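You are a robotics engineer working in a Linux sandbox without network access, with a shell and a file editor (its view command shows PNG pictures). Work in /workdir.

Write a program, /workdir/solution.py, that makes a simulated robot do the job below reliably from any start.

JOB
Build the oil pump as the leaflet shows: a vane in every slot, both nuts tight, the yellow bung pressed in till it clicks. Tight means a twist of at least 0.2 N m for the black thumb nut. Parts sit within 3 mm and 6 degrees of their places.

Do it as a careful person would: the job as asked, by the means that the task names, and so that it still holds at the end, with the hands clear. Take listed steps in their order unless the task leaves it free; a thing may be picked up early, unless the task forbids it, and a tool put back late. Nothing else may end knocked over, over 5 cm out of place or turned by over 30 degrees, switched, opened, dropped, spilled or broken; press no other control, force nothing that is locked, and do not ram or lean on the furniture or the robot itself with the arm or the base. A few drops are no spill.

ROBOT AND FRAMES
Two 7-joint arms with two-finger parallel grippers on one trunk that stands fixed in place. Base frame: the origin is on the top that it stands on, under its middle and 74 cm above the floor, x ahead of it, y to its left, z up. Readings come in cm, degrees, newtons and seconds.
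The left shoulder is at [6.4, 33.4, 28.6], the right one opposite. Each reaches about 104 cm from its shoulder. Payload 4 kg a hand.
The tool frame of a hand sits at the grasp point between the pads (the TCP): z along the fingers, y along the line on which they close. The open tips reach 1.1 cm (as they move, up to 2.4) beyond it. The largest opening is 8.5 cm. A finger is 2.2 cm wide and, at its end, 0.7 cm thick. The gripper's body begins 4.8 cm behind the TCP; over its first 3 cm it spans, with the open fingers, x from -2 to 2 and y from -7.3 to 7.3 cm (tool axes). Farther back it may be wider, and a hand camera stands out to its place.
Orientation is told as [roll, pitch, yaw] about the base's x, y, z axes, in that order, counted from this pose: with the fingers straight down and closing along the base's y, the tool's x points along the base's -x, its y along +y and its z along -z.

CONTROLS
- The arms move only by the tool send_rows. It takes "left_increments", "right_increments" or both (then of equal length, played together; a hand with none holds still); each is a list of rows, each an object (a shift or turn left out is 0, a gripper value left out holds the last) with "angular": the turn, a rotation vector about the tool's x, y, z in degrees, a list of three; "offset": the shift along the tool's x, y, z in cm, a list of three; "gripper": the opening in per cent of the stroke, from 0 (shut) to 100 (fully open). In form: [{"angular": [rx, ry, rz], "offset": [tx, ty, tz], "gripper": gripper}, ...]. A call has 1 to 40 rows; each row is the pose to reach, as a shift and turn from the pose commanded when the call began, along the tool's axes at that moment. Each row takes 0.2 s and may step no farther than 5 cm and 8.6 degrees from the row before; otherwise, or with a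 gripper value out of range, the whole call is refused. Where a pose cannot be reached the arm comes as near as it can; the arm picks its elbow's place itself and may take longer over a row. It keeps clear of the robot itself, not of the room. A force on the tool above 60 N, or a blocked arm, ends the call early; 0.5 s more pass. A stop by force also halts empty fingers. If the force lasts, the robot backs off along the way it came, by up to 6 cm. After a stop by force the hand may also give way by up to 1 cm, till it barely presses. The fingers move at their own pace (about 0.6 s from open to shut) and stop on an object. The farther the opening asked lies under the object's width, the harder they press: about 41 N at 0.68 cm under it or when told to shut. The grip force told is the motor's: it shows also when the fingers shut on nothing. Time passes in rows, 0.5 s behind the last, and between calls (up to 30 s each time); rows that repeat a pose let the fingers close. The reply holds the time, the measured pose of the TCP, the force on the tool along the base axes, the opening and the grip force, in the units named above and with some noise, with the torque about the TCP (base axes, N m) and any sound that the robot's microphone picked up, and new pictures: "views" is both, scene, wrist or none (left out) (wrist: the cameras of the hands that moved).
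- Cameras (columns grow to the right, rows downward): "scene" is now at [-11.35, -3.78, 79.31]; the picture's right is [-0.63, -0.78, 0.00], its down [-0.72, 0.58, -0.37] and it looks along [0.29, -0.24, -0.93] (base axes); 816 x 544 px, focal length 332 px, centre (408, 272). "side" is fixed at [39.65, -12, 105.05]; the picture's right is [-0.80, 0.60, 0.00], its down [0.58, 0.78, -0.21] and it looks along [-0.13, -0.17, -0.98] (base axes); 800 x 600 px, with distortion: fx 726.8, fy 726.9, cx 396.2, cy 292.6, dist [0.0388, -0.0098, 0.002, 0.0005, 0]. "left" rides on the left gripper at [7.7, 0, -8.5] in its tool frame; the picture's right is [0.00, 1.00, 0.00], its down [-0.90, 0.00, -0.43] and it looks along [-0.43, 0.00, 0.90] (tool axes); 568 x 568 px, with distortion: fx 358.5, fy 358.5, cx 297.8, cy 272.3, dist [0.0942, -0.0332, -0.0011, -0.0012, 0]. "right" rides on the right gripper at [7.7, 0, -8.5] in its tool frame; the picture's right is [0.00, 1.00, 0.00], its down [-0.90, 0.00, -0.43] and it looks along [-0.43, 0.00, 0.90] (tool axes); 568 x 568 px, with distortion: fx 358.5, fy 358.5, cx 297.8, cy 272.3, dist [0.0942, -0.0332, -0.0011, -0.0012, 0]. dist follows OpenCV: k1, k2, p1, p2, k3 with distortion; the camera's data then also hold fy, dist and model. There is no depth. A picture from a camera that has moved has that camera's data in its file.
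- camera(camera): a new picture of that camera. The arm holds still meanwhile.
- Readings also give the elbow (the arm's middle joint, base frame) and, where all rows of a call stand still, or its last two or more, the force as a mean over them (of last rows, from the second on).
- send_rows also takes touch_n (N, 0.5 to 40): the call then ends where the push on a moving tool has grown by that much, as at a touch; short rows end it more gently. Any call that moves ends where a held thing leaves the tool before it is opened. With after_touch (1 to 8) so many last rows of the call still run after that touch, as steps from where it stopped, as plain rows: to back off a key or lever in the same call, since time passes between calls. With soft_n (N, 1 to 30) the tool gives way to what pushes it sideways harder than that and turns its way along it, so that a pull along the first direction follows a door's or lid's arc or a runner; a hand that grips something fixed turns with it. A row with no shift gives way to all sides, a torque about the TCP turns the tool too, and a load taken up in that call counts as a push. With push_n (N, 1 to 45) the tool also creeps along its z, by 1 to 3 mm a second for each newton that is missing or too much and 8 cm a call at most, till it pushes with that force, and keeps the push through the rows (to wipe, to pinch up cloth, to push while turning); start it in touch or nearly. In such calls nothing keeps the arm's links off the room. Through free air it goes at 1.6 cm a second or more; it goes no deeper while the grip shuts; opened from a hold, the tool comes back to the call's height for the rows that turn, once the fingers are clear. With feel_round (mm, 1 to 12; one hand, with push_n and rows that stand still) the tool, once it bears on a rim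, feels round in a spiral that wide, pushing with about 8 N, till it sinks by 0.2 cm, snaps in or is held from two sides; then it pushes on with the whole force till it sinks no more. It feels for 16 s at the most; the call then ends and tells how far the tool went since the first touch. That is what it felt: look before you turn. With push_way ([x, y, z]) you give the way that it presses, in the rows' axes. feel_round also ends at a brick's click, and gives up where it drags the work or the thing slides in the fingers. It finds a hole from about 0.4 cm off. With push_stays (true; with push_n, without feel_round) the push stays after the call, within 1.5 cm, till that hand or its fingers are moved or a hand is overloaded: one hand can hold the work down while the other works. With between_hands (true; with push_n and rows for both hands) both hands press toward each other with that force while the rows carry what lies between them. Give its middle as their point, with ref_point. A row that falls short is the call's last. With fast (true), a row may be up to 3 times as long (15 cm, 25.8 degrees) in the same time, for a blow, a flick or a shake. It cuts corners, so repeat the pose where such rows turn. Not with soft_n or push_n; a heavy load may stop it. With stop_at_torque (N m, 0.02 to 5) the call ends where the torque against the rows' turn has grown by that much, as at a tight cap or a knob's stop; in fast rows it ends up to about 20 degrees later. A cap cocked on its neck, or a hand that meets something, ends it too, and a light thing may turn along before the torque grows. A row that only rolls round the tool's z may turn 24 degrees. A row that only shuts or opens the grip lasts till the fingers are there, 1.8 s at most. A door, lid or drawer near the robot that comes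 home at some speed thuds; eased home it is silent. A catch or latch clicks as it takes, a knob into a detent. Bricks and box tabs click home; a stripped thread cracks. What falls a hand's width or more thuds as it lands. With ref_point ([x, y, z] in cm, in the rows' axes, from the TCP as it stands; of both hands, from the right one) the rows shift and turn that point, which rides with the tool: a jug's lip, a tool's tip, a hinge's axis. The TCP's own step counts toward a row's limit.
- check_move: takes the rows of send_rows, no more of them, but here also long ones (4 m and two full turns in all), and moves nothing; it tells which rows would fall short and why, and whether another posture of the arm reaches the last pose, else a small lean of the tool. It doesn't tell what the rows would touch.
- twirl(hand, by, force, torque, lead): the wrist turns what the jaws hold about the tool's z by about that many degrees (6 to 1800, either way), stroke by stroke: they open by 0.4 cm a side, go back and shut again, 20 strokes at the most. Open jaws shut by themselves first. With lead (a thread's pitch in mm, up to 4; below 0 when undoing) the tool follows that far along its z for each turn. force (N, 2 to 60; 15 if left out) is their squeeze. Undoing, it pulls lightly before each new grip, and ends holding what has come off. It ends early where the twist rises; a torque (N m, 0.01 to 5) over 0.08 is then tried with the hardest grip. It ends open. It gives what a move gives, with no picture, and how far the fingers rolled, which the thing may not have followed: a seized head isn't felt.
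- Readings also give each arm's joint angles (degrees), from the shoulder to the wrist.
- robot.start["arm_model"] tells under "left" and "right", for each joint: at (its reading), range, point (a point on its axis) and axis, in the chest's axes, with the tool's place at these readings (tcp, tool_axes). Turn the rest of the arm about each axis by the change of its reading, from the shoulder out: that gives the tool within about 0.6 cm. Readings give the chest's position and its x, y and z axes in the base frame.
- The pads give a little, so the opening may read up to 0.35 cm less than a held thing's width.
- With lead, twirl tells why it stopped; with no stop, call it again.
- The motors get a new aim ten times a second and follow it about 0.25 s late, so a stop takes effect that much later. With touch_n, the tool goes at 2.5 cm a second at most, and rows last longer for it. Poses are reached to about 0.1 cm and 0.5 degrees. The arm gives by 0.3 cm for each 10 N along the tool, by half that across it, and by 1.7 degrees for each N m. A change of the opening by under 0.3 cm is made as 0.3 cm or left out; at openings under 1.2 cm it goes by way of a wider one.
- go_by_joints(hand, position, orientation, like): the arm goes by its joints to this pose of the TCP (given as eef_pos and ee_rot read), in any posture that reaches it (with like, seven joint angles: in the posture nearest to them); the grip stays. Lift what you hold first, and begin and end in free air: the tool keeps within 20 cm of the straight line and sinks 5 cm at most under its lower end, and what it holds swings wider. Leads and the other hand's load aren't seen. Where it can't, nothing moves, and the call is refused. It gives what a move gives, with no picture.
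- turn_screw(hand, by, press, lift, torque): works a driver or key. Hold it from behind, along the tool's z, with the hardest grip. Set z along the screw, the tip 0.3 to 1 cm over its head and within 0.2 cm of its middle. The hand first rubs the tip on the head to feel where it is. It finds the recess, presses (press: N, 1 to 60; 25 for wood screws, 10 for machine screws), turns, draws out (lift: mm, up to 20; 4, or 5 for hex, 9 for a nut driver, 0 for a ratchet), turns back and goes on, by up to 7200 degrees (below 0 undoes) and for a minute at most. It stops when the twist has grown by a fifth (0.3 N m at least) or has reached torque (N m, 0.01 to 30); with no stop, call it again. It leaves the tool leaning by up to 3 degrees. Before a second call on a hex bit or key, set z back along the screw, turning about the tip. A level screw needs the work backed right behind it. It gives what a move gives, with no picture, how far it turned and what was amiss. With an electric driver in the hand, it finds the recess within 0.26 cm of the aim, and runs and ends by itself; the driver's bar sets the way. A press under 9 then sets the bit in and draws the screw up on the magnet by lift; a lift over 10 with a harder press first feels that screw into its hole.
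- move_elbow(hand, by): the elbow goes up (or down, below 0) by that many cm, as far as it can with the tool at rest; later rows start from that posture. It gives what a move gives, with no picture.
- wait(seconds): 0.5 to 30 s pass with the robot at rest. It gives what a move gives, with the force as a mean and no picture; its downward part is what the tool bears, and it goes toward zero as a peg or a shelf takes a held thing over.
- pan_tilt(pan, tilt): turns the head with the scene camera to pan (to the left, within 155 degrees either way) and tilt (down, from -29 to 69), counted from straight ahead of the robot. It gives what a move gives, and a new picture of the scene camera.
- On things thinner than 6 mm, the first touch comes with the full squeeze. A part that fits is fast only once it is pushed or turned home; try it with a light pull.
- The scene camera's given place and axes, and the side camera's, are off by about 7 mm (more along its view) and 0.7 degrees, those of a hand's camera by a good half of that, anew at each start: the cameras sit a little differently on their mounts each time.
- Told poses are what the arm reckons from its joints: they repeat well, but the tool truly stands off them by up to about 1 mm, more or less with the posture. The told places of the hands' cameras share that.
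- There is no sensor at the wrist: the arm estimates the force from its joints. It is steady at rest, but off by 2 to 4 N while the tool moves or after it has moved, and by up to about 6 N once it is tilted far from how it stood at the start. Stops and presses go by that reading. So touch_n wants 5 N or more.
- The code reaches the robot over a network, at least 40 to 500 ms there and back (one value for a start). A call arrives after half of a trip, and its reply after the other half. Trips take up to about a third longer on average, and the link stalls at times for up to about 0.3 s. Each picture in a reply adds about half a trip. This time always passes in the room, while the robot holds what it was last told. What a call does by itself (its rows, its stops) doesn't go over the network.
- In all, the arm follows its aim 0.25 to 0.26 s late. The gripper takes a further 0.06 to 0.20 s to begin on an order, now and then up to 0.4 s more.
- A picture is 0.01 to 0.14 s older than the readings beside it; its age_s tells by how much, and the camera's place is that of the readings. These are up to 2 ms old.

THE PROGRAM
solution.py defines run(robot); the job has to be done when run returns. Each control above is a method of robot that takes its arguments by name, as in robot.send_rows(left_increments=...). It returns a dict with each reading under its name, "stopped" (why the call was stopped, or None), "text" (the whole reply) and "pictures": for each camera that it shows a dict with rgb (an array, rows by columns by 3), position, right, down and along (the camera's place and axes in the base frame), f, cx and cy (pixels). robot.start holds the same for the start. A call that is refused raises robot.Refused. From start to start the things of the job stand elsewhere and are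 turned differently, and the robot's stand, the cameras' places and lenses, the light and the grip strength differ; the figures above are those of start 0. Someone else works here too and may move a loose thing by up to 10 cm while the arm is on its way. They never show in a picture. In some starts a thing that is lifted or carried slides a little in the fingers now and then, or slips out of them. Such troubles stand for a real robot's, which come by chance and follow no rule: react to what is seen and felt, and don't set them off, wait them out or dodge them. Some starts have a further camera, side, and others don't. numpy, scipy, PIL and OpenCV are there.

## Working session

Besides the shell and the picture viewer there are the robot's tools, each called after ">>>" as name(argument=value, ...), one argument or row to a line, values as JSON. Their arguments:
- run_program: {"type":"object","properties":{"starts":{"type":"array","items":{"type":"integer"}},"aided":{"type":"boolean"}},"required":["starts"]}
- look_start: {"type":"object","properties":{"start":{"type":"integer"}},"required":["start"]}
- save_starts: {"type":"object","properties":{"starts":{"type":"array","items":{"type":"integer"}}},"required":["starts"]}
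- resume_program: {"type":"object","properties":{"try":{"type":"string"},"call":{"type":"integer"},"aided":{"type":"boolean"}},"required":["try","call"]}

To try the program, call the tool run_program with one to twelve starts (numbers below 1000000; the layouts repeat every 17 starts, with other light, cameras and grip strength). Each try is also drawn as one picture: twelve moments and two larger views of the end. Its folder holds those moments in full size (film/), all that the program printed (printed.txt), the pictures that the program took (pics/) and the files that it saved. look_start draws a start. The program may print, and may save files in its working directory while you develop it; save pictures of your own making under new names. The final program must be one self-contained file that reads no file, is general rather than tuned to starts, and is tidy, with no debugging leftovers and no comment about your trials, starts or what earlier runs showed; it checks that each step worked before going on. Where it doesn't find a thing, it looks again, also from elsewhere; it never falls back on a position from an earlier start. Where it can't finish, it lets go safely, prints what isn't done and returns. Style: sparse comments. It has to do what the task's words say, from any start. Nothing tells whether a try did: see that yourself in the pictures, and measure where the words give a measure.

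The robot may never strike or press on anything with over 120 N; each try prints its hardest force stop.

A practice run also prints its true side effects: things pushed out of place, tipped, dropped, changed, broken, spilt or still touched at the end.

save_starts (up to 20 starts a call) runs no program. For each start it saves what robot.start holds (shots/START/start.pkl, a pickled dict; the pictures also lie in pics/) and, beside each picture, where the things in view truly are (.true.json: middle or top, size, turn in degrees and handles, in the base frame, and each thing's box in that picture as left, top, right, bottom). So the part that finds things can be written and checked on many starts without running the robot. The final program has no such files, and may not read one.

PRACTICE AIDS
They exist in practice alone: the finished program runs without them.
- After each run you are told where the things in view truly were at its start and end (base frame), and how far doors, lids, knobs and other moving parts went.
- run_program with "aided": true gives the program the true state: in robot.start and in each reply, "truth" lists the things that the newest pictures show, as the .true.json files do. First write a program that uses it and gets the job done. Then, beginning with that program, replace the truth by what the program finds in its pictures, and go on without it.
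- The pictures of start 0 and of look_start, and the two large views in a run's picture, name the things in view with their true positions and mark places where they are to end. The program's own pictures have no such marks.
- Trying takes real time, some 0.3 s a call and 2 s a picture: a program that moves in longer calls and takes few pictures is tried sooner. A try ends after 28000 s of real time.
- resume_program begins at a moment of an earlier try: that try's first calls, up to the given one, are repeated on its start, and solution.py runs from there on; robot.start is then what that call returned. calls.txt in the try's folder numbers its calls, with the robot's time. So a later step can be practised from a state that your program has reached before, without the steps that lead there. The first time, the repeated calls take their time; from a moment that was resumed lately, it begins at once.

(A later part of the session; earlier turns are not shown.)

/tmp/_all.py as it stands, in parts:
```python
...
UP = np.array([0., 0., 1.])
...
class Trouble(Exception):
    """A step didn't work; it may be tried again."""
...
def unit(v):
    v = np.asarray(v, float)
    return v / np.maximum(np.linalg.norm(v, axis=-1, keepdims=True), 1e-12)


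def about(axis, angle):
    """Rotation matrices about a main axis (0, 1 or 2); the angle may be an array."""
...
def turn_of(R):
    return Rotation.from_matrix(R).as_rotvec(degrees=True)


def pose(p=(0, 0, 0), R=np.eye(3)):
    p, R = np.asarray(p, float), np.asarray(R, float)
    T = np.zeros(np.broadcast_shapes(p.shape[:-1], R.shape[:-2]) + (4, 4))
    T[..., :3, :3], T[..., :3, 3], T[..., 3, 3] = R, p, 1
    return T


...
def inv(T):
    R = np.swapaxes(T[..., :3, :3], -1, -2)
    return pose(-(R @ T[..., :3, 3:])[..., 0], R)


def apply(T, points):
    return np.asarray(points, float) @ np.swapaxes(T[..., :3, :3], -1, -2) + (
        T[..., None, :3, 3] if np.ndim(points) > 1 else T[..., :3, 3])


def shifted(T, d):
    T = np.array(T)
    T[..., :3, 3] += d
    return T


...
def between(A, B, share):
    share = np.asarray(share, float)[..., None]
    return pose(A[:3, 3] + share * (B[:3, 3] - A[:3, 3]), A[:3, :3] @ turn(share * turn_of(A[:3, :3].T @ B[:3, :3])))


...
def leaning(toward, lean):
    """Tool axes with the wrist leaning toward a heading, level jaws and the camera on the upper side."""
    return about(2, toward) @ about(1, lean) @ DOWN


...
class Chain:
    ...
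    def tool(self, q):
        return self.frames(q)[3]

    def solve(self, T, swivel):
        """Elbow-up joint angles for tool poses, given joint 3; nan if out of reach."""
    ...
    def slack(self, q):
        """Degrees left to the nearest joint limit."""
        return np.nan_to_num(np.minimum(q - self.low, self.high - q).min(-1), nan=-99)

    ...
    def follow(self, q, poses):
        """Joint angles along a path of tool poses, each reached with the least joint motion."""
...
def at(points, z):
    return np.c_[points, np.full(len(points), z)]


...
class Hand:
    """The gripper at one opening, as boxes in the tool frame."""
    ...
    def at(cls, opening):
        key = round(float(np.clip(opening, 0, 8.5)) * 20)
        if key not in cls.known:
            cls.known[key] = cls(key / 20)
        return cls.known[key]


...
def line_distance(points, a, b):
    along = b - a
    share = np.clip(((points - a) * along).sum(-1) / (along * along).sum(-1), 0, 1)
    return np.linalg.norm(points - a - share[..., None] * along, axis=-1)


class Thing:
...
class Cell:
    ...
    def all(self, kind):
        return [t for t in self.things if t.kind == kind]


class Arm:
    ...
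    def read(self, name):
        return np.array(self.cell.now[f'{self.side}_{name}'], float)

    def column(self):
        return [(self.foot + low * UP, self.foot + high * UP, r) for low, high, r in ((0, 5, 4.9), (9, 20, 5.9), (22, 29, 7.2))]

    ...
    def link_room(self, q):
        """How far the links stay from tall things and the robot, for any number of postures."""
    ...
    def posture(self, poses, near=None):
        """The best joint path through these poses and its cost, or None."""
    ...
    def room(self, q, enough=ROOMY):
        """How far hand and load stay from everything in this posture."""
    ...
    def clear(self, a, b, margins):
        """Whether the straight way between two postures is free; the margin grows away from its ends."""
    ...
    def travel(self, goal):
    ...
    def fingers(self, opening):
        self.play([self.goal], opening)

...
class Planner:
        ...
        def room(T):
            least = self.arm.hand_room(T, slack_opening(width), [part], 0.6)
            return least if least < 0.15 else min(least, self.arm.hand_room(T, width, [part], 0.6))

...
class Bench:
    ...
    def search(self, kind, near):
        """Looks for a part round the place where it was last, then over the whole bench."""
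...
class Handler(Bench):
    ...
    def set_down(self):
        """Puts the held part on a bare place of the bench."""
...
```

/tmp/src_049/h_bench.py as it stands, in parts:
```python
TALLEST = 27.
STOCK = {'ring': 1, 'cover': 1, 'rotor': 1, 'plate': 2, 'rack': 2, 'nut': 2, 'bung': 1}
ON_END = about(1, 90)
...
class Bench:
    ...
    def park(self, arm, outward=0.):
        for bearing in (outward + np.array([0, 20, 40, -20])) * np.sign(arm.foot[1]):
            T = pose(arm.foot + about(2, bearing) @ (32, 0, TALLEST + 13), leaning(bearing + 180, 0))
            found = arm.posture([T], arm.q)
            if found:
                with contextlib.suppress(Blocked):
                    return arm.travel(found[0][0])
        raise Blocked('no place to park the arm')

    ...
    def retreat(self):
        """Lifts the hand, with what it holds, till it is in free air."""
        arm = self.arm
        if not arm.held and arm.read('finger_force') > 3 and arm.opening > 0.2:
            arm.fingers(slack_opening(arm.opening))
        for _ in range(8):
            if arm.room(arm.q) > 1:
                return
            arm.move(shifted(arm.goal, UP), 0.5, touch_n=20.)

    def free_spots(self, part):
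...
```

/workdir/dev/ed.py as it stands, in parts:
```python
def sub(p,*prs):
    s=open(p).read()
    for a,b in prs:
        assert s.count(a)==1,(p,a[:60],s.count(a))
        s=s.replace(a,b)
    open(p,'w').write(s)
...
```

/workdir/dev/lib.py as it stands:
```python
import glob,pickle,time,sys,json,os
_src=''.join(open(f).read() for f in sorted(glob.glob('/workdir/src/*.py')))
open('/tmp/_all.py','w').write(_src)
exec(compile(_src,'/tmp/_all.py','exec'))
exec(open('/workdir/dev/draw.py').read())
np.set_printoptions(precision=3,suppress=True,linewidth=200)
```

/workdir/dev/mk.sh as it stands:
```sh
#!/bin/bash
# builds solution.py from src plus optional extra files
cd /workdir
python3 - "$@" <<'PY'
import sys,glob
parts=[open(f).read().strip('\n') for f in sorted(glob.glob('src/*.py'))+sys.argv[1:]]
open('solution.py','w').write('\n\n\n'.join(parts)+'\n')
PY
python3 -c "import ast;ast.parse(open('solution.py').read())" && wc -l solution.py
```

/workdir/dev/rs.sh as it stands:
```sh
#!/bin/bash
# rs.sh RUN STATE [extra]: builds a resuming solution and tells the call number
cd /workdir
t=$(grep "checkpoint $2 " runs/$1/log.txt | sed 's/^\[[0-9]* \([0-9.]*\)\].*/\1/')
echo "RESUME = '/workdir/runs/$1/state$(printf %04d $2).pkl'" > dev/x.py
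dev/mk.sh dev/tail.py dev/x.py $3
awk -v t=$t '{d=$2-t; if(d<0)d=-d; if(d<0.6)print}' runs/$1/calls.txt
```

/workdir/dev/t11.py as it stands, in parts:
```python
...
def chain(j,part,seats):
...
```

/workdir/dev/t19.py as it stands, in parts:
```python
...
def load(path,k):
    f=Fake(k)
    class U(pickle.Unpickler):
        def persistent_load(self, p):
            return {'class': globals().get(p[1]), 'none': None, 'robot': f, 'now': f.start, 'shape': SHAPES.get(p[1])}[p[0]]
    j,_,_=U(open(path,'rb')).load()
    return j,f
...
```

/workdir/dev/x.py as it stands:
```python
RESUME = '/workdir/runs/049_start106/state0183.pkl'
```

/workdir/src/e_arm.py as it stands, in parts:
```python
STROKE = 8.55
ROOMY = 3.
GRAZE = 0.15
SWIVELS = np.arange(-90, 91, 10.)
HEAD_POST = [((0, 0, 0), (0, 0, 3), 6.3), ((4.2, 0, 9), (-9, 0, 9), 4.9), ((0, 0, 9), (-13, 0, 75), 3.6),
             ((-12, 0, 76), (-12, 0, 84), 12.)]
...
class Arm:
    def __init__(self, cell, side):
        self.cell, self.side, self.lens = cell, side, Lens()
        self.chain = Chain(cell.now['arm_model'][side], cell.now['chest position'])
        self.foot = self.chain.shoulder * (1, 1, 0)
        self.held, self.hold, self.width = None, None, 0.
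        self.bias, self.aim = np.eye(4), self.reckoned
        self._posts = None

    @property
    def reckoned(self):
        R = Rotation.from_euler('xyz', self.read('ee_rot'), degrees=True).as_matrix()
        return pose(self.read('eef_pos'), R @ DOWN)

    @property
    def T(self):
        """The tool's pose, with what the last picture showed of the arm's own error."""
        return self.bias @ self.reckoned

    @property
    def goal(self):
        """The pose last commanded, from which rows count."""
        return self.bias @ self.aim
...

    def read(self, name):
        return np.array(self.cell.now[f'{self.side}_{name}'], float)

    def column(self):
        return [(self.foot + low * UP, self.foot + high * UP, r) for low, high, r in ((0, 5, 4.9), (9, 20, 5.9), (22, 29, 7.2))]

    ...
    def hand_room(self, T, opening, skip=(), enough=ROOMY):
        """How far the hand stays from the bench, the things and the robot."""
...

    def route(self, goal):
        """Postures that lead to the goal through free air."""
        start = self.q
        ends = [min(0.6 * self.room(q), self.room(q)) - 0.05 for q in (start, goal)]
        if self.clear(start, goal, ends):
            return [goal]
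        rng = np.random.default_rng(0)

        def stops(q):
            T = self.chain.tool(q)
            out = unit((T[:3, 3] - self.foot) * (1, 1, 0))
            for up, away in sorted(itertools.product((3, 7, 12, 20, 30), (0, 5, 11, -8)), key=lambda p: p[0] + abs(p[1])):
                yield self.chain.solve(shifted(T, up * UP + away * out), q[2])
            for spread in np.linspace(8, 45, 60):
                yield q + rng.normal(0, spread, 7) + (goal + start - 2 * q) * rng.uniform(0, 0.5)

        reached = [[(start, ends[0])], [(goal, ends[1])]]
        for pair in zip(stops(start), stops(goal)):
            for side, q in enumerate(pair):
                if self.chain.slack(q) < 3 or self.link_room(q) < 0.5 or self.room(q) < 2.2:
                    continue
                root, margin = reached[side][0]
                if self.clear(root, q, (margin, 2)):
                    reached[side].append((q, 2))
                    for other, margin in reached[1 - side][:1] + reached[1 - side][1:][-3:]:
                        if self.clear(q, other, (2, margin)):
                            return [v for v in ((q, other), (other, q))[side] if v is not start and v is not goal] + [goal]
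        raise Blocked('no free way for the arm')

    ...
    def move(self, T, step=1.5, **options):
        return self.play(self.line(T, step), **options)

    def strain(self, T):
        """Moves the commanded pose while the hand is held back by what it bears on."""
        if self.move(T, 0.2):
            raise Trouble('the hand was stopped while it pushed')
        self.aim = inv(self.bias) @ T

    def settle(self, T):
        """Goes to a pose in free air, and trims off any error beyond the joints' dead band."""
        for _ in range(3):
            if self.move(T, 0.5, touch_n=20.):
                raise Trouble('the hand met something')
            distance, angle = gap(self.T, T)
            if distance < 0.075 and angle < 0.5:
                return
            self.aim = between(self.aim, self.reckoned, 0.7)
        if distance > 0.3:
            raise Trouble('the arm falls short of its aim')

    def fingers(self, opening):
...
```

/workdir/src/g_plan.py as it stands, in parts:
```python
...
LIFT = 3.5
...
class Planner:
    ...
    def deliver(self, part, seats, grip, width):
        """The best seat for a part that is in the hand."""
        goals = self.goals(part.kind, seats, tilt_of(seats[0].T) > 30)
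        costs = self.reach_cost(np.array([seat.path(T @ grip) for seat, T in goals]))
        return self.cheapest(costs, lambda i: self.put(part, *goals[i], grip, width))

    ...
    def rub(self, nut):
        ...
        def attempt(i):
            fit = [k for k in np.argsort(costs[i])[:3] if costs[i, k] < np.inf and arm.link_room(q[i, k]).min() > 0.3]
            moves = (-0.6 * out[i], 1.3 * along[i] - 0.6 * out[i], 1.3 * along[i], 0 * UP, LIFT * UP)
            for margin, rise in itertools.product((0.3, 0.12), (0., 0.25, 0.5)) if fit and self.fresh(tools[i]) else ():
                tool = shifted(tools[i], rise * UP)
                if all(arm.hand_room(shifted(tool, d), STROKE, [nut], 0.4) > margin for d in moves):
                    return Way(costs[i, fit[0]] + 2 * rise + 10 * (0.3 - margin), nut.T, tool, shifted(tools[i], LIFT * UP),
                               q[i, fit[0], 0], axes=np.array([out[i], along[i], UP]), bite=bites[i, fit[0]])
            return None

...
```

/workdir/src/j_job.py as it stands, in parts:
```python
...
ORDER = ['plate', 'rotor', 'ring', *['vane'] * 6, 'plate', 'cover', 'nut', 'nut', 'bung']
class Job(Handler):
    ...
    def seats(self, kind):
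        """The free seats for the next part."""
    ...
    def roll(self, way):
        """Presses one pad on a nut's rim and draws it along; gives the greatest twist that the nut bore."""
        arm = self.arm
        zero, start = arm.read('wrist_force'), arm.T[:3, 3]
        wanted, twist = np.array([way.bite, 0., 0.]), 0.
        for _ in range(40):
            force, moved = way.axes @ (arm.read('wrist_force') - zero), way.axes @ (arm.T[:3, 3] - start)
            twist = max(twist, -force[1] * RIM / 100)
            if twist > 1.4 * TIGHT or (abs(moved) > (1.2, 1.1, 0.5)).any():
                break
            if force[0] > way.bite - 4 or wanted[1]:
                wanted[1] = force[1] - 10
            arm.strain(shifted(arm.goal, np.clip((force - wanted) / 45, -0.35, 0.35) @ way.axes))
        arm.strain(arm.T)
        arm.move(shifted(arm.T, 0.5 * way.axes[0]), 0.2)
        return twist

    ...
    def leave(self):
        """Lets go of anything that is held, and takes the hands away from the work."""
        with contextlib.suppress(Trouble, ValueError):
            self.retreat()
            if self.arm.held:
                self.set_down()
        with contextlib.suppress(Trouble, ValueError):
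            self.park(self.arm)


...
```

```bash
cd /workdir && grep -B9 -A2 "refused" runs/052_start124/log.txt | grep -v "register\|settle" | cut -c1-210; echo; grep -B6 -A1 "refused" runs/052_start131/log.txt | grep -v "register\|settle" | cut -c1-210; echo; awk '{n=substr($1,2)+0} n>=271 && n<=415' runs/052_start120/log.txt | grep -v "register\|settle\|suspects\|checkpoint" | cut -c1-200
```

```text
[486 1135]    call send_rows stopped:  ["right hand out of reach, approached as far as the arm can: row 2 (row 2: the arm would meet the robot's body; "] F [22.6 -0.5  2.1] M [-0.11 -0.06  0.33]
[487 1136]    call send_rows stopped:  ["right hand out of reach, approached as far as the arm can: row 2 (row 2: the arm would meet the robot's body; "] F [22.5 -0.7  2.2] M [-0.12 -0.08  0.32]
[488 1137]    call send_rows stopped:  ["right hand out of reach, approached as far as the arm can: row 2 (row 2: the arm would meet the robot's body; "] F [22.5 -0.6  2.1] M [-0.13 -0.07  0.33]
[489 1138]    call send_rows stopped:  ["right hand out of reach, approached as far as the arm can: row 2 (row 2: the arm would meet the robot's body; "] F [22.5 -0.7  2.2] M [-0.12 -0.07  0.33]
[490 1138]    call send_rows stopped:  ["right hand out of reach, approached as far as the arm can: row 2 (row 2: the arm would meet the robot's body; "] F [22.5 -0.6  2.1] M [-0.12 -0.05  0.32]
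[491 1140]    call send_rows stopped:  ["right hand out of reach, approached as far as the arm can: row 2 (row 2: the arm would meet the robot's body; "] F [22.5 -0.5  2.1] M [-0.12 -0.06  0.34]
[492 1140]    call send_rows stopped:  ["right hand out of reach, approached as far as the arm can: row 2 (row 2: the arm would meet the robot's body; "] F [22.5 -0.6  2.1] M [-0.11 -0.07  0.34]
[493 1141]    call send_rows stopped:  ["right hand out of reach, approached as far as the arm can: row 2 (row 2: the arm would meet the robot's body; "] F [22.5 -0.6  2.2] M [-0.13 -0.06  0.34]
[494 1142]    call send_rows stopped:  ["right hand out of reach, approached as far as the arm can: row 2 (row 2: the arm would meet the robot's body; "] F [22.5 -0.6  2.2] M [-0.13 -0.06  0.33]
[496 1151] ** recover the robot refused a move: row 1 steps farther than a row can; nothing moved
[499 1154] == checkpoint 499 nut
[499 1154]   strokes 150.0 45 [  33.78   29.06   30.    136.37   14.09   56.01 -154.15]

[477 1250]    call send_rows stopped:  ["right hand out of reach, approached as far as the arm can: row 2 (row 2: the arm would meet the robot's body; "] F [24.5 -0.1 -0.4] M [-0.29 -0.15  0.27]
[478 1251]    call send_rows stopped:  ["right hand out of reach, approached as far as the arm can: row 2 (row 2: the arm would meet the robot's body; "] F [24.3 -0.3 -0.5] M [-0.27 -0.17  0.25]
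[479 1252]    call send_rows stopped:  ["right hand out of reach, approached as far as the arm can: row 2 (row 2: the arm would meet the robot's body; "] F [24.3 -0.1 -0.6] M [-0.28 -0.17  0.25]
[480 1253]    call send_rows stopped:  ["right hand out of reach, approached as far as the arm can: row 2 (row 2: the arm would meet the robot's body; "] F [24.5 -0.2 -0.5] M [-0.28 -0.15  0.26]
[481 1255]    call send_rows stopped:  ["right hand out of reach, approached as far as the arm can: row 2 (row 2: the arm would meet the robot's body; "] F [24.6 -0.1 -0.4] M [-0.29 -0.15  0.27]
[482 1256]    call send_rows stopped:  ["right hand out of reach, approached as far as the arm can: row 2 (row 2: the arm would meet the robot's body; "] F [24.5 -0.2 -0.4] M [-0.28 -0.16  0.26]
[484 1265] ** recover the robot refused a move: row 1 steps farther than a row can; nothing moved
[486 1268] == checkpoint 486 nut

[271 599]   found cover [  4.71 -39.95   0.94] 0 0.63 
[271 599] plan cover final cost 8.6 lean 40 drop 0.16 open 6.80 cpu 0
[275 612]   confirm 51 cover True 0.62 [ 0.03  0.04 -0.02 -0.01 -0.02  0.6 ]
[278 616]    call send_rows stopped:  ["right hand out of reach, approached as far as the arm can: row 3 (row 3: the arm would meet the robot's body; "] F [-0.9  0.1 -3.1] M [0.26 0.04 0.25]
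[281 619] !! grasp Lost the cover couldn't be gripped
[281 619] ** recover the cover couldn't be gripped
[314 685]   found cover [  4.73 -39.94   0.95] 0 0.63 
[314 685] plan cover final cost 10.4 lean -40 drop 0.16 open 6.80 cpu 0
[321 694]    call send_rows stopped:  ["right hand out of reach, approached as far as the arm can: row 10 (row 10: the arm would meet the robot's body"] F [-1.2  0.  -1.3] M [ 0.04 -0.28  0.01]
[322 694]   confirm 58 cover True 0.43 [-0.02  0.   -0.06  0.02  0.01  0.64]
[323 696]    call send_rows stopped:  ["right hand out of reach, approached as far as the arm can: row 1 (row 1: the arm would meet the robot's body; "] F [-0.3  0.5 -2.1] M [ 0.01 -0.02  0.18]
[325 698]    call send_rows stopped:  ["right hand out of reach, approached as far as the arm can: row 2 (row 2: the arm would meet the robot's body; "] F [-0.4  0.7 -3.1] M [0.07 0.09 0.15]
[328 701]    call send_rows stopped:  ["right hand out of reach, approached as far as the arm can: row 1 (row 1: the arm would meet the robot's body; "] F [-0.5  0.9 -3.1] M [0.04 0.08 0.16]
[328 701] !! grasp Lost the cover couldn't be gripped
[328 701] ** recover the cover couldn't be gripped
[329 702]    call send_rows stopped:  ["right hand out of reach, approached as far as the arm can: row 1 (row 1: the arm would meet the robot's body; "] F [-0.3  0.5 -2.9] M [-0.04  0.15  0.05]
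[330 703]    call send_rows stopped:  ["right hand out of reach, approached as far as the arm can: row 1 (row 1: the arm would meet the robot's body; "] F [-0.2  0.5 -2.8] M [-0.03  0.13  0.04]
[331 704]    call send_rows stopped:  ["right hand out of reach, approached as far as the arm can: row 1 (row 1: the arm would meet the robot's body; "] F [-0.3  0.5 -2.9] M [-0.04  0.14  0.04]
[332 705]    call send_rows stopped:  ["right hand out of reach, approached as far as the arm can: row 1 (row 1: the arm would meet the robot's body; "] F [-0.3  0.5 -2.8] M [-0.04  0.14  0.04]
[333 706]    call send_rows stopped:  ["right hand out of reach, approached as far as the arm can: row 1 (row 1: the arm would meet the robot's body; "] F [-0.3  0.4 -2.9] M [-0.05  0.14  0.03]
[334 707]    call send_rows stopped:  ["right hand out of reach, approached as far as the arm can: row 1 (row 1: the arm would meet the robot's body; "] F [-0.2  0.4 -2.8] M [-0.04  0.15  0.04]
[335 708]    call send_rows stopped:  ["right hand out of reach, approached as far as the arm can: row 1 (row 1: the arm would meet the robot's body; "] F [-0.4  0.4 -2.9] M [-0.04  0.14  0.03]
[336 708]    call send_rows stopped:  ["right hand out of reach, approached as far as the arm can: row 1 (row 1: the arm would meet the robot's body; "] F [-0.2  0.5 -2.9] M [-0.04  0.16  0.05]
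[337 709]    call send_rows stopped:  ["right hand out of reach, approached as far as the arm can: row 1 (row 1: the arm would meet the robot's body; "] F [-0.3  0.5 -2.9] M [-0.04  0.15  0.03]
[338 710]    call send_rows stopped:  ["right hand out of reach, approached as far as the arm can: row 1 (row 1: the arm would meet the robot's body; "] F [-0.3  0.5 -2.8] M [-0.05  0.14  0.04]
[339 711]    call send_rows stopped:  ["right hand out of reach, approached as far as the arm can: row 1 (row 1: the arm would meet the robot's body; "] F [-0.3  0.5 -2.9] M [-0.06  0.12  0.04]
[340 712]    call send_rows stopped:  ["right hand out of reach, approached as far as the arm can: row 1 (row 1: the arm would meet the robot's body; "] F [-0.3  0.4 -2.8] M [-0.05  0.14  0.04]
[341 713]    call send_rows stopped:  ["right hand out of reach, approached as far as the arm can: row 1 (row 1: the arm would meet the robot's body; "] F [-0.4  0.5 -2.9] M [-0.05  0.13  0.03]
[342 714]    call send_rows stopped:  ["right hand out of reach, approached as far as the arm can: row 1 (row 1: the arm would meet the robot's body; "] F [-0.3  0.4 -2.8] M [-0.05  0.14  0.04]
[343 714]    call send_rows stopped:  ["right hand out of reach, approached as far as the arm can: row 1 (row 1: the arm would meet the robot's body; "] F [-0.4  0.5 -2.8] M [-0.06  0.12  0.04]
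[344 715]    call send_rows stopped:  ["right hand out of reach, approached as far as the arm can: row 1 (row 1: the arm would meet the robot's body; "] F [-0.3  0.3 -2.8] M [-0.04  0.14  0.04]
[363 763]   found cover [  4.73 -39.93   0.95] 0 0.63 
[363 763] plan cover STOP cost 6.5 lean 45 drop 0.00 open 8.24 cpu 2
[367 778]   confirm 65 cover True 0.55 [ 0.01 -0.03  0.01 -0.01  0.01  0.88]
[373 788]    lost at [  4.85 -40.05   4.46] send_rows 0.0 stopped in row 1 (right hand): the held thing left the tool; the commanded pose is now the measured one []
[373 788] !! call Lost the cover slipped out of the fingers
[373 788] ** recover the cover slipped out of the fingers
[376 791]    call send_rows stopped:  ["right hand out of reach, approached as far as the arm can: row 2 (row 2: the arm would meet the robot's body; "] F [-0.6  0.5 -2.1] M [ 0.15 -0.23  0.04]
[377 792]    call send_rows stopped:  ["right hand out of reach, approached as far as the arm can: row 1 (row 1: the arm would meet the robot's body; "] F [-0.8  0.6 -2.2] M [ 0.14 -0.24  0.03]
[378 793]    call send_rows stopped:  ["right hand out of reach, approached as far as the arm can: row 1 (row 1: the arm would meet the robot's body; "] F [-0.7  0.6 -2.2] M [ 0.14 -0.25  0.03]
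[379 794]    call send_rows stopped:  ["right hand out of reach, approached as far as the arm can: row 1 (row 1: the arm would meet the robot's body; "] F [-0.7  0.6 -2.2] M [ 0.14 -0.24  0.03]
[380 794]    call send_rows stopped:  ["right hand out of reach, approached as far as the arm can: row 1 (row 1: the arm would meet the robot's body; "] F [-0.8  0.7 -2.1] M [ 0.13 -0.25  0.03]
[381 795]    call send_rows stopped:  ["right hand out of reach, approached as far as the arm can: row 1 (row 1: the arm would meet the robot's body; "] F [-0.7  0.6 -2.1] M [ 0.14 -0.26  0.03]
[382 796]    call send_rows stopped:  ["right hand out of reach, approached as far as the arm can: row 1 (row 1: the arm would meet the robot's body; "] F [-0.7  0.6 -2.2] M [ 0.14 -0.25  0.03]
[383 797]    call send_rows stopped:  ["right hand out of reach, approached as far as the arm can: row 1 (row 1: the arm would meet the robot's body; "] F [-0.8  0.7 -2.1] M [ 0.13 -0.26  0.03]
[384 798]    call send_rows stopped:  ["right hand out of reach, approached as far as the arm can: row 1 (row 1: the arm would meet the robot's body; "] F [-0.8  0.7 -2.2] M [ 0.15 -0.26  0.02]
[385 799]    call send_rows stopped:  ["right hand out of reach, approached as far as the arm can: row 1 (row 1: the arm would meet the robot's body; "] F [-0.8  0.7 -2.2] M [ 0.14 -0.25  0.01]
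[386 800]    call send_rows stopped:  ["right hand out of reach, approached as far as the arm can: row 1 (row 1: the arm would meet the robot's body; "] F [-0.7  0.7 -2.2] M [ 0.13 -0.25  0.03]
[387 800]    call send_rows stopped:  ["right hand out of reach, approached as far as the arm can: row 1 (row 1: the arm would meet the robot's body; "] F [-0.7  0.6 -2.1] M [ 0.13 -0.24  0.02]
[388 801]    call send_rows stopped:  ["right hand out of reach, approached as far as the arm can: row 1 (row 1: the arm would meet the robot's body; "] F [-0.7  0.7 -2.1] M [ 0.13 -0.25  0.03]
[389 802]    call send_rows stopped:  ["right hand out of reach, approached as far as the arm can: row 1 (row 1: the arm would meet the robot's body; "] F [-0.8  0.8 -2.1] M [ 0.13 -0.26  0.02]
[405 841]   found cover [  4.37 -40.36   0.95] 0 0.68 
[405 841] plan cover STOP cost 6.5 lean 45 drop 0.00 open 8.24 cpu 3
[408 850]   confirm 72 cover True 0.55 [-0.01  0.    0.01 -0.   -0.   -0.08]
[414 859]    lost at [  4.3  -40.33   5.48] send_rows 1.36 stopped in row 2 (right hand): the held thing left the tool; the commanded pose is now the measured one []
[414 859] !! call Lost the cover slipped out of the fingers
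[414 859] ** recover the cover slipped out of the fingers
```

```bash
cd /workdir && cat > dev/t21.py <<'E'
exec(open('/workdir/dev/t19.py').read().split("if __name__=='__main__':\n    j,f=load")[0])
Thing.tries=0
def scene(run,state,route,k):
    j,f=load(f'/workdir/runs/{run}/state{state:04d}.pkl',k)
    side,q,goal,opening,qs,things,hold=pickle.load(open(f'/workdir/runs/{run}/route{route}.pkl','rb'))
    for a,qq in zip(j.cell.arms,qs): j.cell.now=f.set(a.side,qq,0);a._posts=None
    j.cell.now[side+'_opening']=opening
    arm,=[a for a in j.cell.arms if a.side==side];arm.bias=np.eye(4);arm.aim=arm.reckoned
    j.cell.things=[Thing(kd,T) for kd,T in things];arm.held=None
    if hold is not None and hold is not False:
        arm.held=min(j.cell.things,key=lambda t:np.linalg.norm(t.T-arm.T@hold));arm.hold=hold;arm.width=opening
    return j,arm,goal
if __name__=='__main__':
    j,arm,goal=scene('052_start129',539,549,10)
    print(arm.q,arm.T[:3,3],arm.T[:3,2],arm.T[:3,0],arm.room(arm.q),arm.link_room(arm.q))
    T=arm.chain.tool(goal);print(goal,T[:3,3],T[:3,2],arm.room(goal),arm.link_room(goal))
    q=arm.q;T=arm.T;out=unit((T[:3,3]-arm.foot)*(1,1,0))
    for up, away in sorted(itertools.product((3, 7, 12, 20, 30), (0, 5, 11, -8)), key=lambda p: p[0] + abs(p[1])):
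        s=arm.chain.solve(shifted(T, up * UP + away * out), q[2])
        ok=arm.chain.slack(s)>3
        print(up,away,round(float(arm.chain.slack(s)),1),*( [round(float(arm.link_room(s)),1),round(arm.room(s),1),arm.clear(q,s,(min(.6*arm.room(q),arm.room(q))-.05,2))] if ok else []))
E
python3 dev/t21.py
```

```text
[147.7  49.8 -39.  132.8  32.7  60.6 148.6] [-2.67 27.94  7.01] [ 0.7  -0.09 -0.71] [ 0.7  -0.09  0.71] 1.6316792898592842 6.223086615052836
[ 31.39  47.61 -20.   113.   -22.03  54.82 148.9 ] [13.11  3.65  7.03] [-0.71 -0.   -0.71] 2.438348568739446 9.255986163780463
3 0 12.5 4.6 1.2 True
7 0 13.7 2.7 1.2 False
3 5 16.7 7.0 3.0 True
3 -8 -0.0
7 5 11.2 5.7 3.0 True
12 0 5.9 1.2 0.7 False
3 11 12.3 7.4 3.0 True
7 -8 1.6
12 5 4.8 5.0 3.0 True
7 11 8.1 5.7 3.0 True
12 -8 5.1 -5.4 -5.6 False
20 0 -4.2
12 11 3.1 5.0 3.0 True
20 5 -3.8
20 -8 -4.6
30 0 4.1 -0.0 2.8 True
20 11 -3.9
30 5 2.3
30 -8 3.8 -5.6 -1.7 False
30 11 0.1
```

```bash
cd /workdir && ls runs/052_start124/state* | head -2; cat > dev/xc.py <<'E'
def experiment(j):
    arm = j.arm
    rng = np.random.default_rng(1)
    res = []
    for opening, bearing in ((0, 10), (8.55, 10), (3.4, -60), (8.55, -40), (6.8, 50), (2, -10)):
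        out = about(2, bearing) @ (1., 0, 0)
        base = pose(arm.foot + 24 * out + 18 * UP, leaning(bearing, 30))
        arm.travel(arm.posture([base], arm.q)[0][0])
        arm.fingers(opening)
        n = 0
        for _ in range(4000):
            R = leaning(bearing + rng.uniform(-80, 80), rng.uniform(10, 60)) @ about(2, 180 * (rng.uniform() < 0.3))
            T = pose(arm.foot + 24 * out + rng.uniform(2.5, 14) * UP, R)
            rs = np.arange(24, 3, -0.1)
            room = np.array([min(line_distance(apply(shifted(T, (r - 24) * out), Hand.at(opening).cloud), a, b).min() - rr for a, b, rr in arm.column()) for r in rs[::3]])
            k = np.argmax(room < 2.5) * 3
            poses = np.array([shifted(T, (rs[k] - 0.15 * i - 24) * out) for i in range(36)])
            lead = np.vstack([between(arm.goal, T, np.arange(1, 5) / 4)])
            path = arm.chain.follow(arm.q, np.vstack([between(arm.goal, T, np.arange(1, 21) / 20), between(T, poses[0], np.arange(1, 6) / 5), poses]))
            if not np.all(arm.chain.slack(path) > 4) or arm.link_room(path[:-10]).min() < 0:
                continue
            rows = [dict(offset=M[:3, 3].tolist(), angular=turn_of(M[:3, :3]).tolist()) for M in inv(arm.goal) @ np.vstack([lead, poses])]
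            text = j.cell.robot.check_move(**{f'{arm.side}_increments': rows})['text']
            res.append((opening, poses, path[-36:], text, arm.foot))
            n += 1
            if n == 22:
                break
    pickle.dump(res, open('probes.pkl', 'wb'))
E
dev/rs.sh 052_start124 $(ls runs/052_start124/state* | head -1 | sed 's/.*state0*//; s/.pkl//') dev/xc.py
```

```text
runs/052_start124/state0030.pkl
runs/052_start124/state0048.pkl
2781 solution.py
29 69.7 s go_by_joints
30 69.8 s camera
```

>>> resume_program(
  try="052_start124",
  call=30,
)

```text
start 124: the program ran to its end; ended at 133 s after 144 calls; force stops 0; side effects: none; picture: runs/053_start124/film.png
truly, at the start (base frame, cm): port plate middle [20.0, -72.5, 2.2], turned 90.0 degrees; port plate middle [11.0, -72.5, 2.2], turned 90.0 degrees; pump rotor middle [26.2, -46.1, 1.2], turned 1.0 degrees; cam ring middle [33.2, -63.0, 1.2], turned -94.0 degrees; pump vane middle [18.5, -25.2, 1.8], turned -180.0 degrees; pump vane middle [18.5, -21.0, 1.8], turned -180.0 degrees; pump vane middle [18.5, -16.8, 1.8], turned -180.0 degrees; pump vane middle [11.0, -25.2, 1.8], turned -180.0 degrees; pump vane middle [11.0, -21.0, 1.8], turned -180.0 degrees; pump vane middle [11.0, -16.8, 1.8], turned -180.0 degrees; pump cover middle [25.6, -30.3, 0.9], turned 67.0 degrees; black thumb nut middle [16.9, -32.6, 0.8], turned 84.0 degrees; black thumb nut middle [36.1, -15.8, 0.8], turned -153.0 degrees; priming bung middle [7.2, -43.9, 1.0], turned -128.0 degrees; spares box right front ear middle [30.9, 13.2, 0.2], turned to -0.0 degrees (shut 90.0, open 0.0); spares box inner wall middle [21.0, 8.3, 0.2], turned to 0.0 degrees (shut 90.0, open 0.0)
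truly, at the end (base frame, cm): port plate middle [20.0, -72.5, 2.2], turned 90.0 degrees; port plate middle [11.0, -72.5, 2.2], turned 90.0 degrees; pump rotor middle [26.2, -46.1, 1.2], turned 1.0 degrees; cam ring middle [33.2, -63.0, 1.2], turned -94.0 degrees; pump vane middle [18.5, -25.2, 1.8], turned -180.0 degrees; pump vane middle [18.5, -21.0, 1.8], turned -180.0 degrees; pump vane middle [18.5, -16.8, 1.8], turned -180.0 degrees; pump vane middle [11.0, -25.2, 1.8], turned -180.0 degrees; pump vane middle [11.0, -21.0, 1.8], turned -180.0 degrees; pump vane middle [11.0, -16.8, 1.8], turned -180.0 degrees; pump cover middle [25.6, -30.3, 0.9], turned 67.0 degrees; black thumb nut middle [16.9, -32.6, 0.8], turned 84.0 degrees; black thumb nut middle [36.1, -15.8, 0.8], turned -153.0 degrees; priming bung middle [7.2, -43.9, 1.0], turned -128.0 degrees; spares box right back ear middle [30.9, 33.2, 0.2], turned to 0.0 degrees (shut 90.0, open 0.0); spares box right side middle [30.9, 23.3, 0.2], turned to 0.0 degrees (shut 90.0, open 0.0)
truly, parts that move: spares box right front ear turns from 90 (shut) to 0 (open) degrees: -0 at the start, -0 to -0 on the way, -0 at the end; spares box inner wall turns from 90 (shut) to 0 (open) degrees: 0 at the start, 0 to 0 on the way, 0 at the end; spares box right back ear turns from 90 (shut) to 0 (open) degrees: 0 at the start, 0 to 0 on the way, 0 at the end; spares box right side turns from 90 (shut) to 0 (open) degrees: 0 at the start, 0 to 0 on the way, 0 at the end; spares box wall top turns from 90 (shut) to 0 (open) degrees: -0 at the start, -0 to -0 on the way, -0 at the end; spares box left front ear turns from 90 (shut) to 0 (open) degrees: -0 at the start, -0 to -0 on the way, -0 at the end
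```

```bash
cd /workdir && cat > dev/t22.py <<'E'
exec(open('/workdir/dev/lib.py').read())
res=pickle.load(open('/workdir/runs/053_start124/probes.pkl','rb'))
data=[]
for opening,poses,path,text,foot in res:
    m=re.search(r'row (\d+): ([^;]*); short by ([\d.]+)',text)
    if not m or "robot's body" not in m[2] or int(m[1])<=5: print('skip',text[:110]);continue
    i=int(m[1])-5;d=unit(poses[0,:3,3]-poses[1,:3,3])
    data.append((opening,shifted(poses[i],float(m[3])*d),foot))
if __name__=='__main__':
  rows=[]
  for opening,T,foot in data:
    h=Hand.at(opening);c=apply(T,h.cloud)
    caps=[(foot+lo*UP,foot+hi*UP,r) for lo,hi,r in ((0,5,4.9),(9,20,5.9),(22,29,7.2))]
    room=np.min([line_distance(c,a,b)-r for a,b,r in caps],0);k=room.argmin()
    rows.append((round(room[k],1),opening,h.cloud[k].round(1),round(c[k,2],1),round(np.linalg.norm((c[k]-foot)[:2]),1)))
  rows.sort(key=lambda r:r[3])
  for r in rows[::2]: print('z',r[3],'r',r[4],'room',r[0],'w',r[1],r[2])
E
python3 dev/t22.py | cut -c1-110 | grep -v "^skip" | paste - - | column -t -s$'\t' | cut -c1-170;  python3 dev/t22.py | grep -c "^skip"
```

```text
1bash: column: command not found
```

```bash
cd /workdir && python3 dev/t22.py | grep -v "^skip" | tr -s ' ' | paste - - - | cut -c1-200
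```

```text
z 2.2 r 4.5 room -0.4 w 0 [1.1 0.6 2.4]	z 2.8 r 5.3 room 0.4 w 8.55 [ 1.1 -4.2 1. ]	z 3.1 r 5.7 room 0.8 w 8.55 [1.1 4.2 1. ]
z 3.3 r 5.7 room 0.8 w 8.55 [-1.1 4.2 1. ]	z 3.4 r 6.0 room 1.1 w 2 [ 1.1 -1.6 2.4]	z 3.6 r 5.7 room 0.8 w 8.55 [ 1.1 -4.2 1. ]
z 3.7 r 5.9 room 1.0 w 3.4 [ 1.1 -2.4 2.3]	z 3.9 r 5.5 room 0.6 w 0 [ 1.1 -1.2 1.7]	z 4.5 r 6.0 room 1.1 w 8.55 [-1.1 4.9 1. ]
z 4.8 r 5.8 room 0.9 w 6.8 [ 1.1 -3.4 1.6]	z 5.0 r 5.9 room 1.0 w 8.55 [ 1.1 -4.9 1. ]	z 5.2 r 5.7 room 0.8 w 6.8 [-1.1 4. 1.6]
z 5.6 r 5.8 room 0.9 w 3.4 [-1.1 2.4 2.3]	z 5.9 r 5.9 room 0.8 w 2 [1.1 1. 2.4]	z 6.0 r 5.8 room 0.7 w 0 [-1.1 0.6 2.4]
z 6.1 r 5.8 room 0.6 w 0 [1.1 0.6 2.4]	z 6.3 r 5.6 room 0.3 w 8.55 [1.1 4.9 1. ]	z 6.5 r 5.6 room 0.3 w 8.55 [1.1 5.5 0.3]
z 6.6 r 5.8 room 0.4 w 6.8 [ 1.1 -3.4 1.6]	z 6.9 r 5.7 room 0.2 w 0 [-1.1 0.6 2.4]	z 7.0 r 5.7 room 0.1 w 8.55 [1.1 4.9 1. ]
z 7.1 r 5.7 room 0.2 w 3.4 [1.1 3. 1.6]	z 7.3 r 5.3 room -0.4 w 6.8 [1.1 3.4 1.6]	z 7.4 r 5.8 room 0.1 w 8.55 [1.1 4.2 1. ]
z 7.4 r 5.9 room 0.2 w 2 [1.1 1.6 2.4]	z 7.5 r 5.8 room 0.1 w 3.4 [ 1.1 -1.7 2.3]	z 7.7 r 5.9 room 0.1 w 3.4 [ 1.1 -3. 1.6]
z 7.8 r 5.6 room -0.2 w 0 [1.1 1.2 1.7]	z 7.8 r 6.0 room 0.2 w 2 [1.1 1. 2.4]	z 8.0 r 5.9 room 0.1 w 2 [-1.1 2.2 1.7]
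z 8.1 r 5.9 room 0.0 w 8.55 [1.1 5.5 0.3]	z 8.3 r 5.9 room 0.1 w 3.4 [ 1.1 -3. 1.6]	z 8.4 r 5.8 room -0.1 w 3.4 [ 1.4 4.9 -2.4]
z 8.5 r 6.0 room 0.1 w 3.4 [1.1 1.7 2.3]	z 8.6 r 5.6 room -0.3 w 6.8 [ 1.1 -4. 1.6]	z 8.6 r 6.0 room 0.1 w 2 [1.1 1. 2.4]
z 8.8 r 5.8 room -0.1 w 0 [1.1 0.6 2.4]	z 9.0 r 5.6 room -0.3 w 6.8 [-1.4 6.6 -3. ]	z 9.2 r 5.9 room -0.0 w 8.55 [1.1 5.5 0.3]
z 9.5 r 5.2 room -0.7 w 6.8 [1.1 3.4 1.6]	z 9.9 r 5.8 room -0.1 w 8.55 [1.1 5.5 0.3]	z 10.0 r 5.9 room -0.0 w 8.55 [ 1.1 -4.9 1. ]
z 10.3 r 5.4 room -0.5 w 6.8 [ 1.1 -4.6 0.9]	z 10.4 r 5.9 room -0.0 w 8.55 [1.1 4.2 1. ]	z 10.6 r 5.3 room -0.6 w 6.8 [1.1 4. 1.6]
z 10.9 r 5.7 room -0.2 w 3.4 [1.1 3. 1.6]	z 11.1 r 5.8 room -0.1 w 2 [ 1.1 -2.2 1.7]	z 11.3 r 5.8 room -0.1 w 0 [ 1.1 -0.6 2.4]
z 11.3 r 5.9 room -0.0 w 2 [-1.1 1.6 2.4]	z 11.7 r 5.9 room -0.0 w 3.4 [ 1.1 -2.4 2.3]	z 12.3 r 5.8 room -0.1 w 0 [1.1 0.6 2.4]
z 12.3 r 5.9 room -0.0 w 3.4 [ 1.1 -1.7 2.3]	z 12.6 r 5.8 room -0.1 w 3.4 [1.1 3. 1.6]	z 12.6 r 5.6 room -0.3 w 6.8 [-1.1 4. 1.6]
z 12.8 r 5.9 room -0.0 w 8.55 [ 1.1 -5.5 0.3]	z 12.9 r 5.8 room -0.1 w 3.4 [-1.1 3. 1.6]	z 13.1 r 5.9 room 0.0 w 8.55 [-1.1 4.9 1. ]
z 13.2 r 5.9 room -0.0 w 8.55 [ 1.1 -4.2 1. ]	z 14.1 r 6.0 room 0.1 w 8.55 [ 1.1 -4.2 1. ]	z 14.4 r 5.8 room -0.1 w 8.55 [ 1.1 -5.5 0.3]
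z 14.9 r 5.8 room -0.1 w 3.4 [ 1.4 4.9 -2.4]	z 21.0 r 6.4 room -0.7 w 8.55 [ 9. 0. -8.]	z 23.0 r 5.5 room -1.7 w 8.55 [ 9. 1.4 -8. ]
z 24.6 r 7.1 room -0.1 w 3.4 [ 9. 1.4 -8. ]	z 25.3 r 5.6 room -1.6 w 8.55 [ 9. 1.4 -8. ]	z 25.7 r 5.7 room -1.5 w 6.8 [ 9. 1.4 -8. ]
```

```bash
cd /workdir && cat > /tmp/e.py <<'E'
exec(open('dev/ed.py').read())
sub('src/e_arm.py',
('''        return [(self.foot + low * UP, self.foot + high * UP, r) for low, high, r in ((0, 5, 4.9), (9, 20, 5.9), (22, 29, 7.2))]''',
'''        return [(self.foot + 4 * UP, self.foot + 20 * UP, 5.9), (self.foot + 22 * UP, self.foot + 29 * UP, 7.2)]'''),
('''GRAZE = 0.15
''','''GRAZE = 0.15
TALLEST = 27.
'''),
('''    def read(self, name):
''','''    @property
    def fell_short(self):
        return 'out of reach' in self.cell.now['text']

    def read(self, name):
'''),
('''    def route(self, goal):
''','''    def perches(self, outward=0.):
        """Postures with the hand high above everything, in front of the shoulder."""
        for bearing in (outward + np.array([0, 20, 40, -20])) * np.sign(self.foot[1]):
            found = self.posture([pose(self.foot + about(2, bearing) @ (32, 0, TALLEST + 13), leaning(bearing + 180, 0))], self.q)
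            if found:
                yield found[0][0]

    def route(self, goal):
'''),
('''        reached = [[(start, ends[0])], [(goal, ends[1])]]
''','''        def by_way_of(*postures):
            return [q for q in postures if q is not start and q is not goal] + [goal]

        reached = [[(start, ends[0])], [(goal, ends[1])]]
'''),
('''                            return [v for v in ((q, other), (other, q))[side] if v is not start and v is not goal] + [goal]
''','''                            return by_way_of(other, q) if side else by_way_of(q, other)
        for perch in self.perches():
            links = [next((q for q, margin in side if self.clear(q, perch, (margin, 2))), None) for side in reached]
            if all(q is not None for q in links):
                return by_way_of(links[0], perch, links[1])
'''),
('''        """Moves the commanded pose while the hand is held back by what it bears on."""
        if self.move(T, 0.2):
            raise Trouble('the hand was stopped while it pushed')
        self.aim = inv(self.bias) @ T
''','''        """Moves the commanded pose while the hand is held back by what it bears on; false if the arm can't."""
        if self.move(T, 0.2) or self.fell_short:
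            return False
        self.aim = inv(self.bias) @ T
        return True
'''))
sub('src/h_bench.py',
('TALLEST = 27.\n',''),
('''        for bearing in (outward + np.array([0, 20, 40, -20])) * np.sign(arm.foot[1]):
            T = pose(arm.foot + about(2, bearing) @ (32, 0, TALLEST + 13), leaning(bearing + 180, 0))
            found = arm.posture([T], arm.q)
            if found:
                with contextlib.suppress(Blocked):
                    return arm.travel(found[0][0])
''','''        for perch in arm.perches(outward):
            with contextlib.suppress(Blocked):
                return arm.travel(perch)
'''),
('''            arm.move(shifted(arm.goal, UP), 0.5, touch_n=20.)
''','''            outward = unit((arm.T[:3, 3] - arm.foot) * (1, 1, 0))
            arm.move(shifted(arm.goal, 0.5 * outward if arm.fell_short else UP), 0.5, touch_n=20.)
'''))
sub('src/g_plan.py',
('''            moves = (-0.6 * out[i], 1.3 * along[i] - 0.6 * out[i], 1.3 * along[i], 0 * UP, LIFT * UP)
''','''            moves = (-0.6 * out[i], 1.3 * along[i] - 0.6 * out[i], 1.3 * along[i], 0 * UP, LIFT * UP)
            aims = [shifted(tools[i], d * along[i] - 1.7 * out[i]) for d in (0, 1.8)]
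            if any(arm.hand_room(T, STROKE, arm.cell.things, 0.4) < 0.15 for T in aims):
                return None
'''))
sub('src/j_job.py',
('''            arm.strain(shifted(arm.goal, np.clip((force - wanted) / 45, -0.35, 0.35) @ way.axes))
''','''            if not arm.strain(shifted(arm.goal, np.clip((force - wanted) / 45, -0.35, 0.35) @ way.axes)):
                break
'''),
('''        with contextlib.suppress(Trouble, ValueError):
            self.retreat()
            if self.arm.held:
                self.set_down()
        with contextlib.suppress(Trouble, ValueError):
            self.park(self.arm)
''','''        for _ in range(3):
            with contextlib.suppress(Trouble, ValueError):
                self.retreat()
                if self.arm.held:
                    self.set_down()
            with contextlib.suppress(Trouble, ValueError):
                self.park(self.arm)
            if not self.arm.held:
                break
'''))
E
python3 /tmp/e.py; awk 'length>130' src/*.py; cat > /tmp/s.py <<'E'
exec(open('/workdir/dev/t21.py').read().split("if __name__=='__main__':\n    j,arm")[0])
j,arm,goal=scene('052_start129',539,549,10)
t0=time.time();print(np.round(arm.route(goal)),time.time()-t0)
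j.body=j.cell.all('body')[0];j.fitted=[t for t in j.cell.things if t.kind in ORDER and t is not arm.held]
w=j.planner.deliver(arm.held,j.seats('bung'),inv(arm.hold),2.)
t0=time.time();print(np.round(arm.route(w.q)),time.time()-t0)
for f in sorted(glob.glob('/workdir/runs/05[2]*/route*.pkl')+glob.glob('/workdir/runs/04[79]*/route*.pkl')):
    run=f.split('/')[-2];n=int(f.split('route')[1][:-4]);st=sorted(glob.glob(f'/workdir/runs/{run}/state*'))[0]
    j,arm,goal=scene(run,int(st[-8:-4]),n,int(run.split('start')[1])%17);t0=time.time()
    try: r=len(arm.route(goal))
    except Blocked: r='blocked'
    print(run,n,r,round(time.time()-t0,1))
E
python3 /tmp/s.py; python3 dev/t14.py 0 16 1 5 2 | cut -c1-150
```

```text
0 [ 16.5 -32. ] 0 bite 45 c 2.0 lean -30 q6 51 u 132 rise 0.50 1s
0 [ 16.5 -40. ] 1 bite 46 c 1.4 lean -25 q6 50 u 78 rise 0.50 1s | bite 46 c 1.5 lean -25 q6 50 u 54 rise 0.50 1s | bite 46 c 1.6 lean -25 q6 50 u 36 
0 [ 16.5 -40. ] 0 bite 46 c 1.4 lean -25 q6 50 u 78 rise 0.50 1s
0 [ 16.5 -32. ] 1 bite 45 c 2.0 lean -30 q6 51 u 132 rise 0.50 1s | bite 45 c 2.2 lean -35 q6 52 u 144 rise 0.50 1s | bite 45 c 2.2 lean 35 q6 52 u 14
16 [ 16.5 -32. ] 0 bite 45 c 2.0 lean -30 q6 51 u 132 rise 0.50 1s
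16 [ 16.5 -40. ] 1 bite 46 c 1.4 lean -25 q6 50 u 78 rise 0.50 1s | bite 46 c 1.5 lean -25 q6 50 u 54 rise 0.50 1s | bite 46 c 1.6 lean -25 q6 50 u 36
16 [ 16.5 -40. ] 0 bite 46 c 1.4 lean -25 q6 50 u 78 rise 0.50 1s
16 [ 16.5 -32. ] 1 bite 45 c 2.0 lean -30 q6 51 u 132 rise 0.50 1s | bite 45 c 2.2 lean -35 q6 52 u 144 rise 0.50 1s | bite 45 c 2.2 lean 35 q6 52 u 1
1 [ 16.5 -42. ] 0 bite 46 c 1.4 lean -25 q6 50 u 24 rise 0.50 1s
1 [ 16.5 -50. ] 1 bite 46 c 0.6 lean -15 q6 47 u 30 rise 0.25 1s | bite 46 c 0.6 lean -15 q6 47 u 42 rise 0.25 1s | bite 46 c 0.6 lean -15 q6 46 u 12 
1 [ 16.5 -50. ] 0 bite 46 c 0.6 lean -15 q6 47 u 30 rise 0.25 1s
1 [ 16.5 -42. ] 1 bite 46 c 1.4 lean -25 q6 50 u 24 rise 0.50 1s | bite 46 c 1.5 lean -20 q6 48 u 60 rise 0.50 1s | bite 46 c 1.5 lean -20 q6 48 u 48 
5 [ 16.5 -42. ] 0 bite 46 c 1.4 lean -25 q6 50 u 24 rise 0.50 1s
5 [ 16.5 -50. ] 1 bite 46 c 0.6 lean -15 q6 47 u 30 rise 0.25 1s | bite 46 c 0.6 lean -15 q6 47 u 48 rise 0.25 1s | bite 46 c 0.6 lean -15 q6 46 u 12 
5 [ 16.5 -50. ] 0 bite 46 c 0.6 lean -15 q6 47 u 30 rise 0.25 1s
5 [ 16.5 -42. ] 1 bite 46 c 1.4 lean -25 q6 50 u 24 rise 0.50 1s | bite 46 c 1.5 lean -20 q6 48 u 60 rise 0.50 1s | bite 46 c 1.5 lean -20 q6 48 u 48 
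2 [18.5 47. ] 0 bite 46 c 0.6 lean -15 q6 46 u 156 rise 0.25 1s
2 [18.5 55. ] 1 bite 46 c 0.1 lean 0 q6 35 u -84 rise 0.00 1s | bite 46 c 0.1 lean 0 q6 35 u -84 rise 0.00 1s | bite 46 c 0.1 lean 0 q6 33 u 156 rise 
2 [18.5 55. ] 0 bite 46 c 0.1 lean 0 q6 35 u -84 rise 0.00 1s
2 [18.5 47. ] 1 bite 46 c 0.6 lean -15 q6 46 u 156 rise 0.25 1s | bite 46 c 0.7 lean -15 q6 47 u 174 rise 0.25 1s | bite 46 c 0.7 lean -10 q6 43 u -60Traceback (most recent call last):
  File "/tmp/s.py", line 3, in <module>
    t0=time.time();print(np.round(arm.route(goal)),time.time()-t0)
                                  ~~~~~~~~~^^^^^^
  File "/tmp/_all.py", line 928, in route
    raise Blocked('no free way for the arm')
Blocked: no free way for the arm
```

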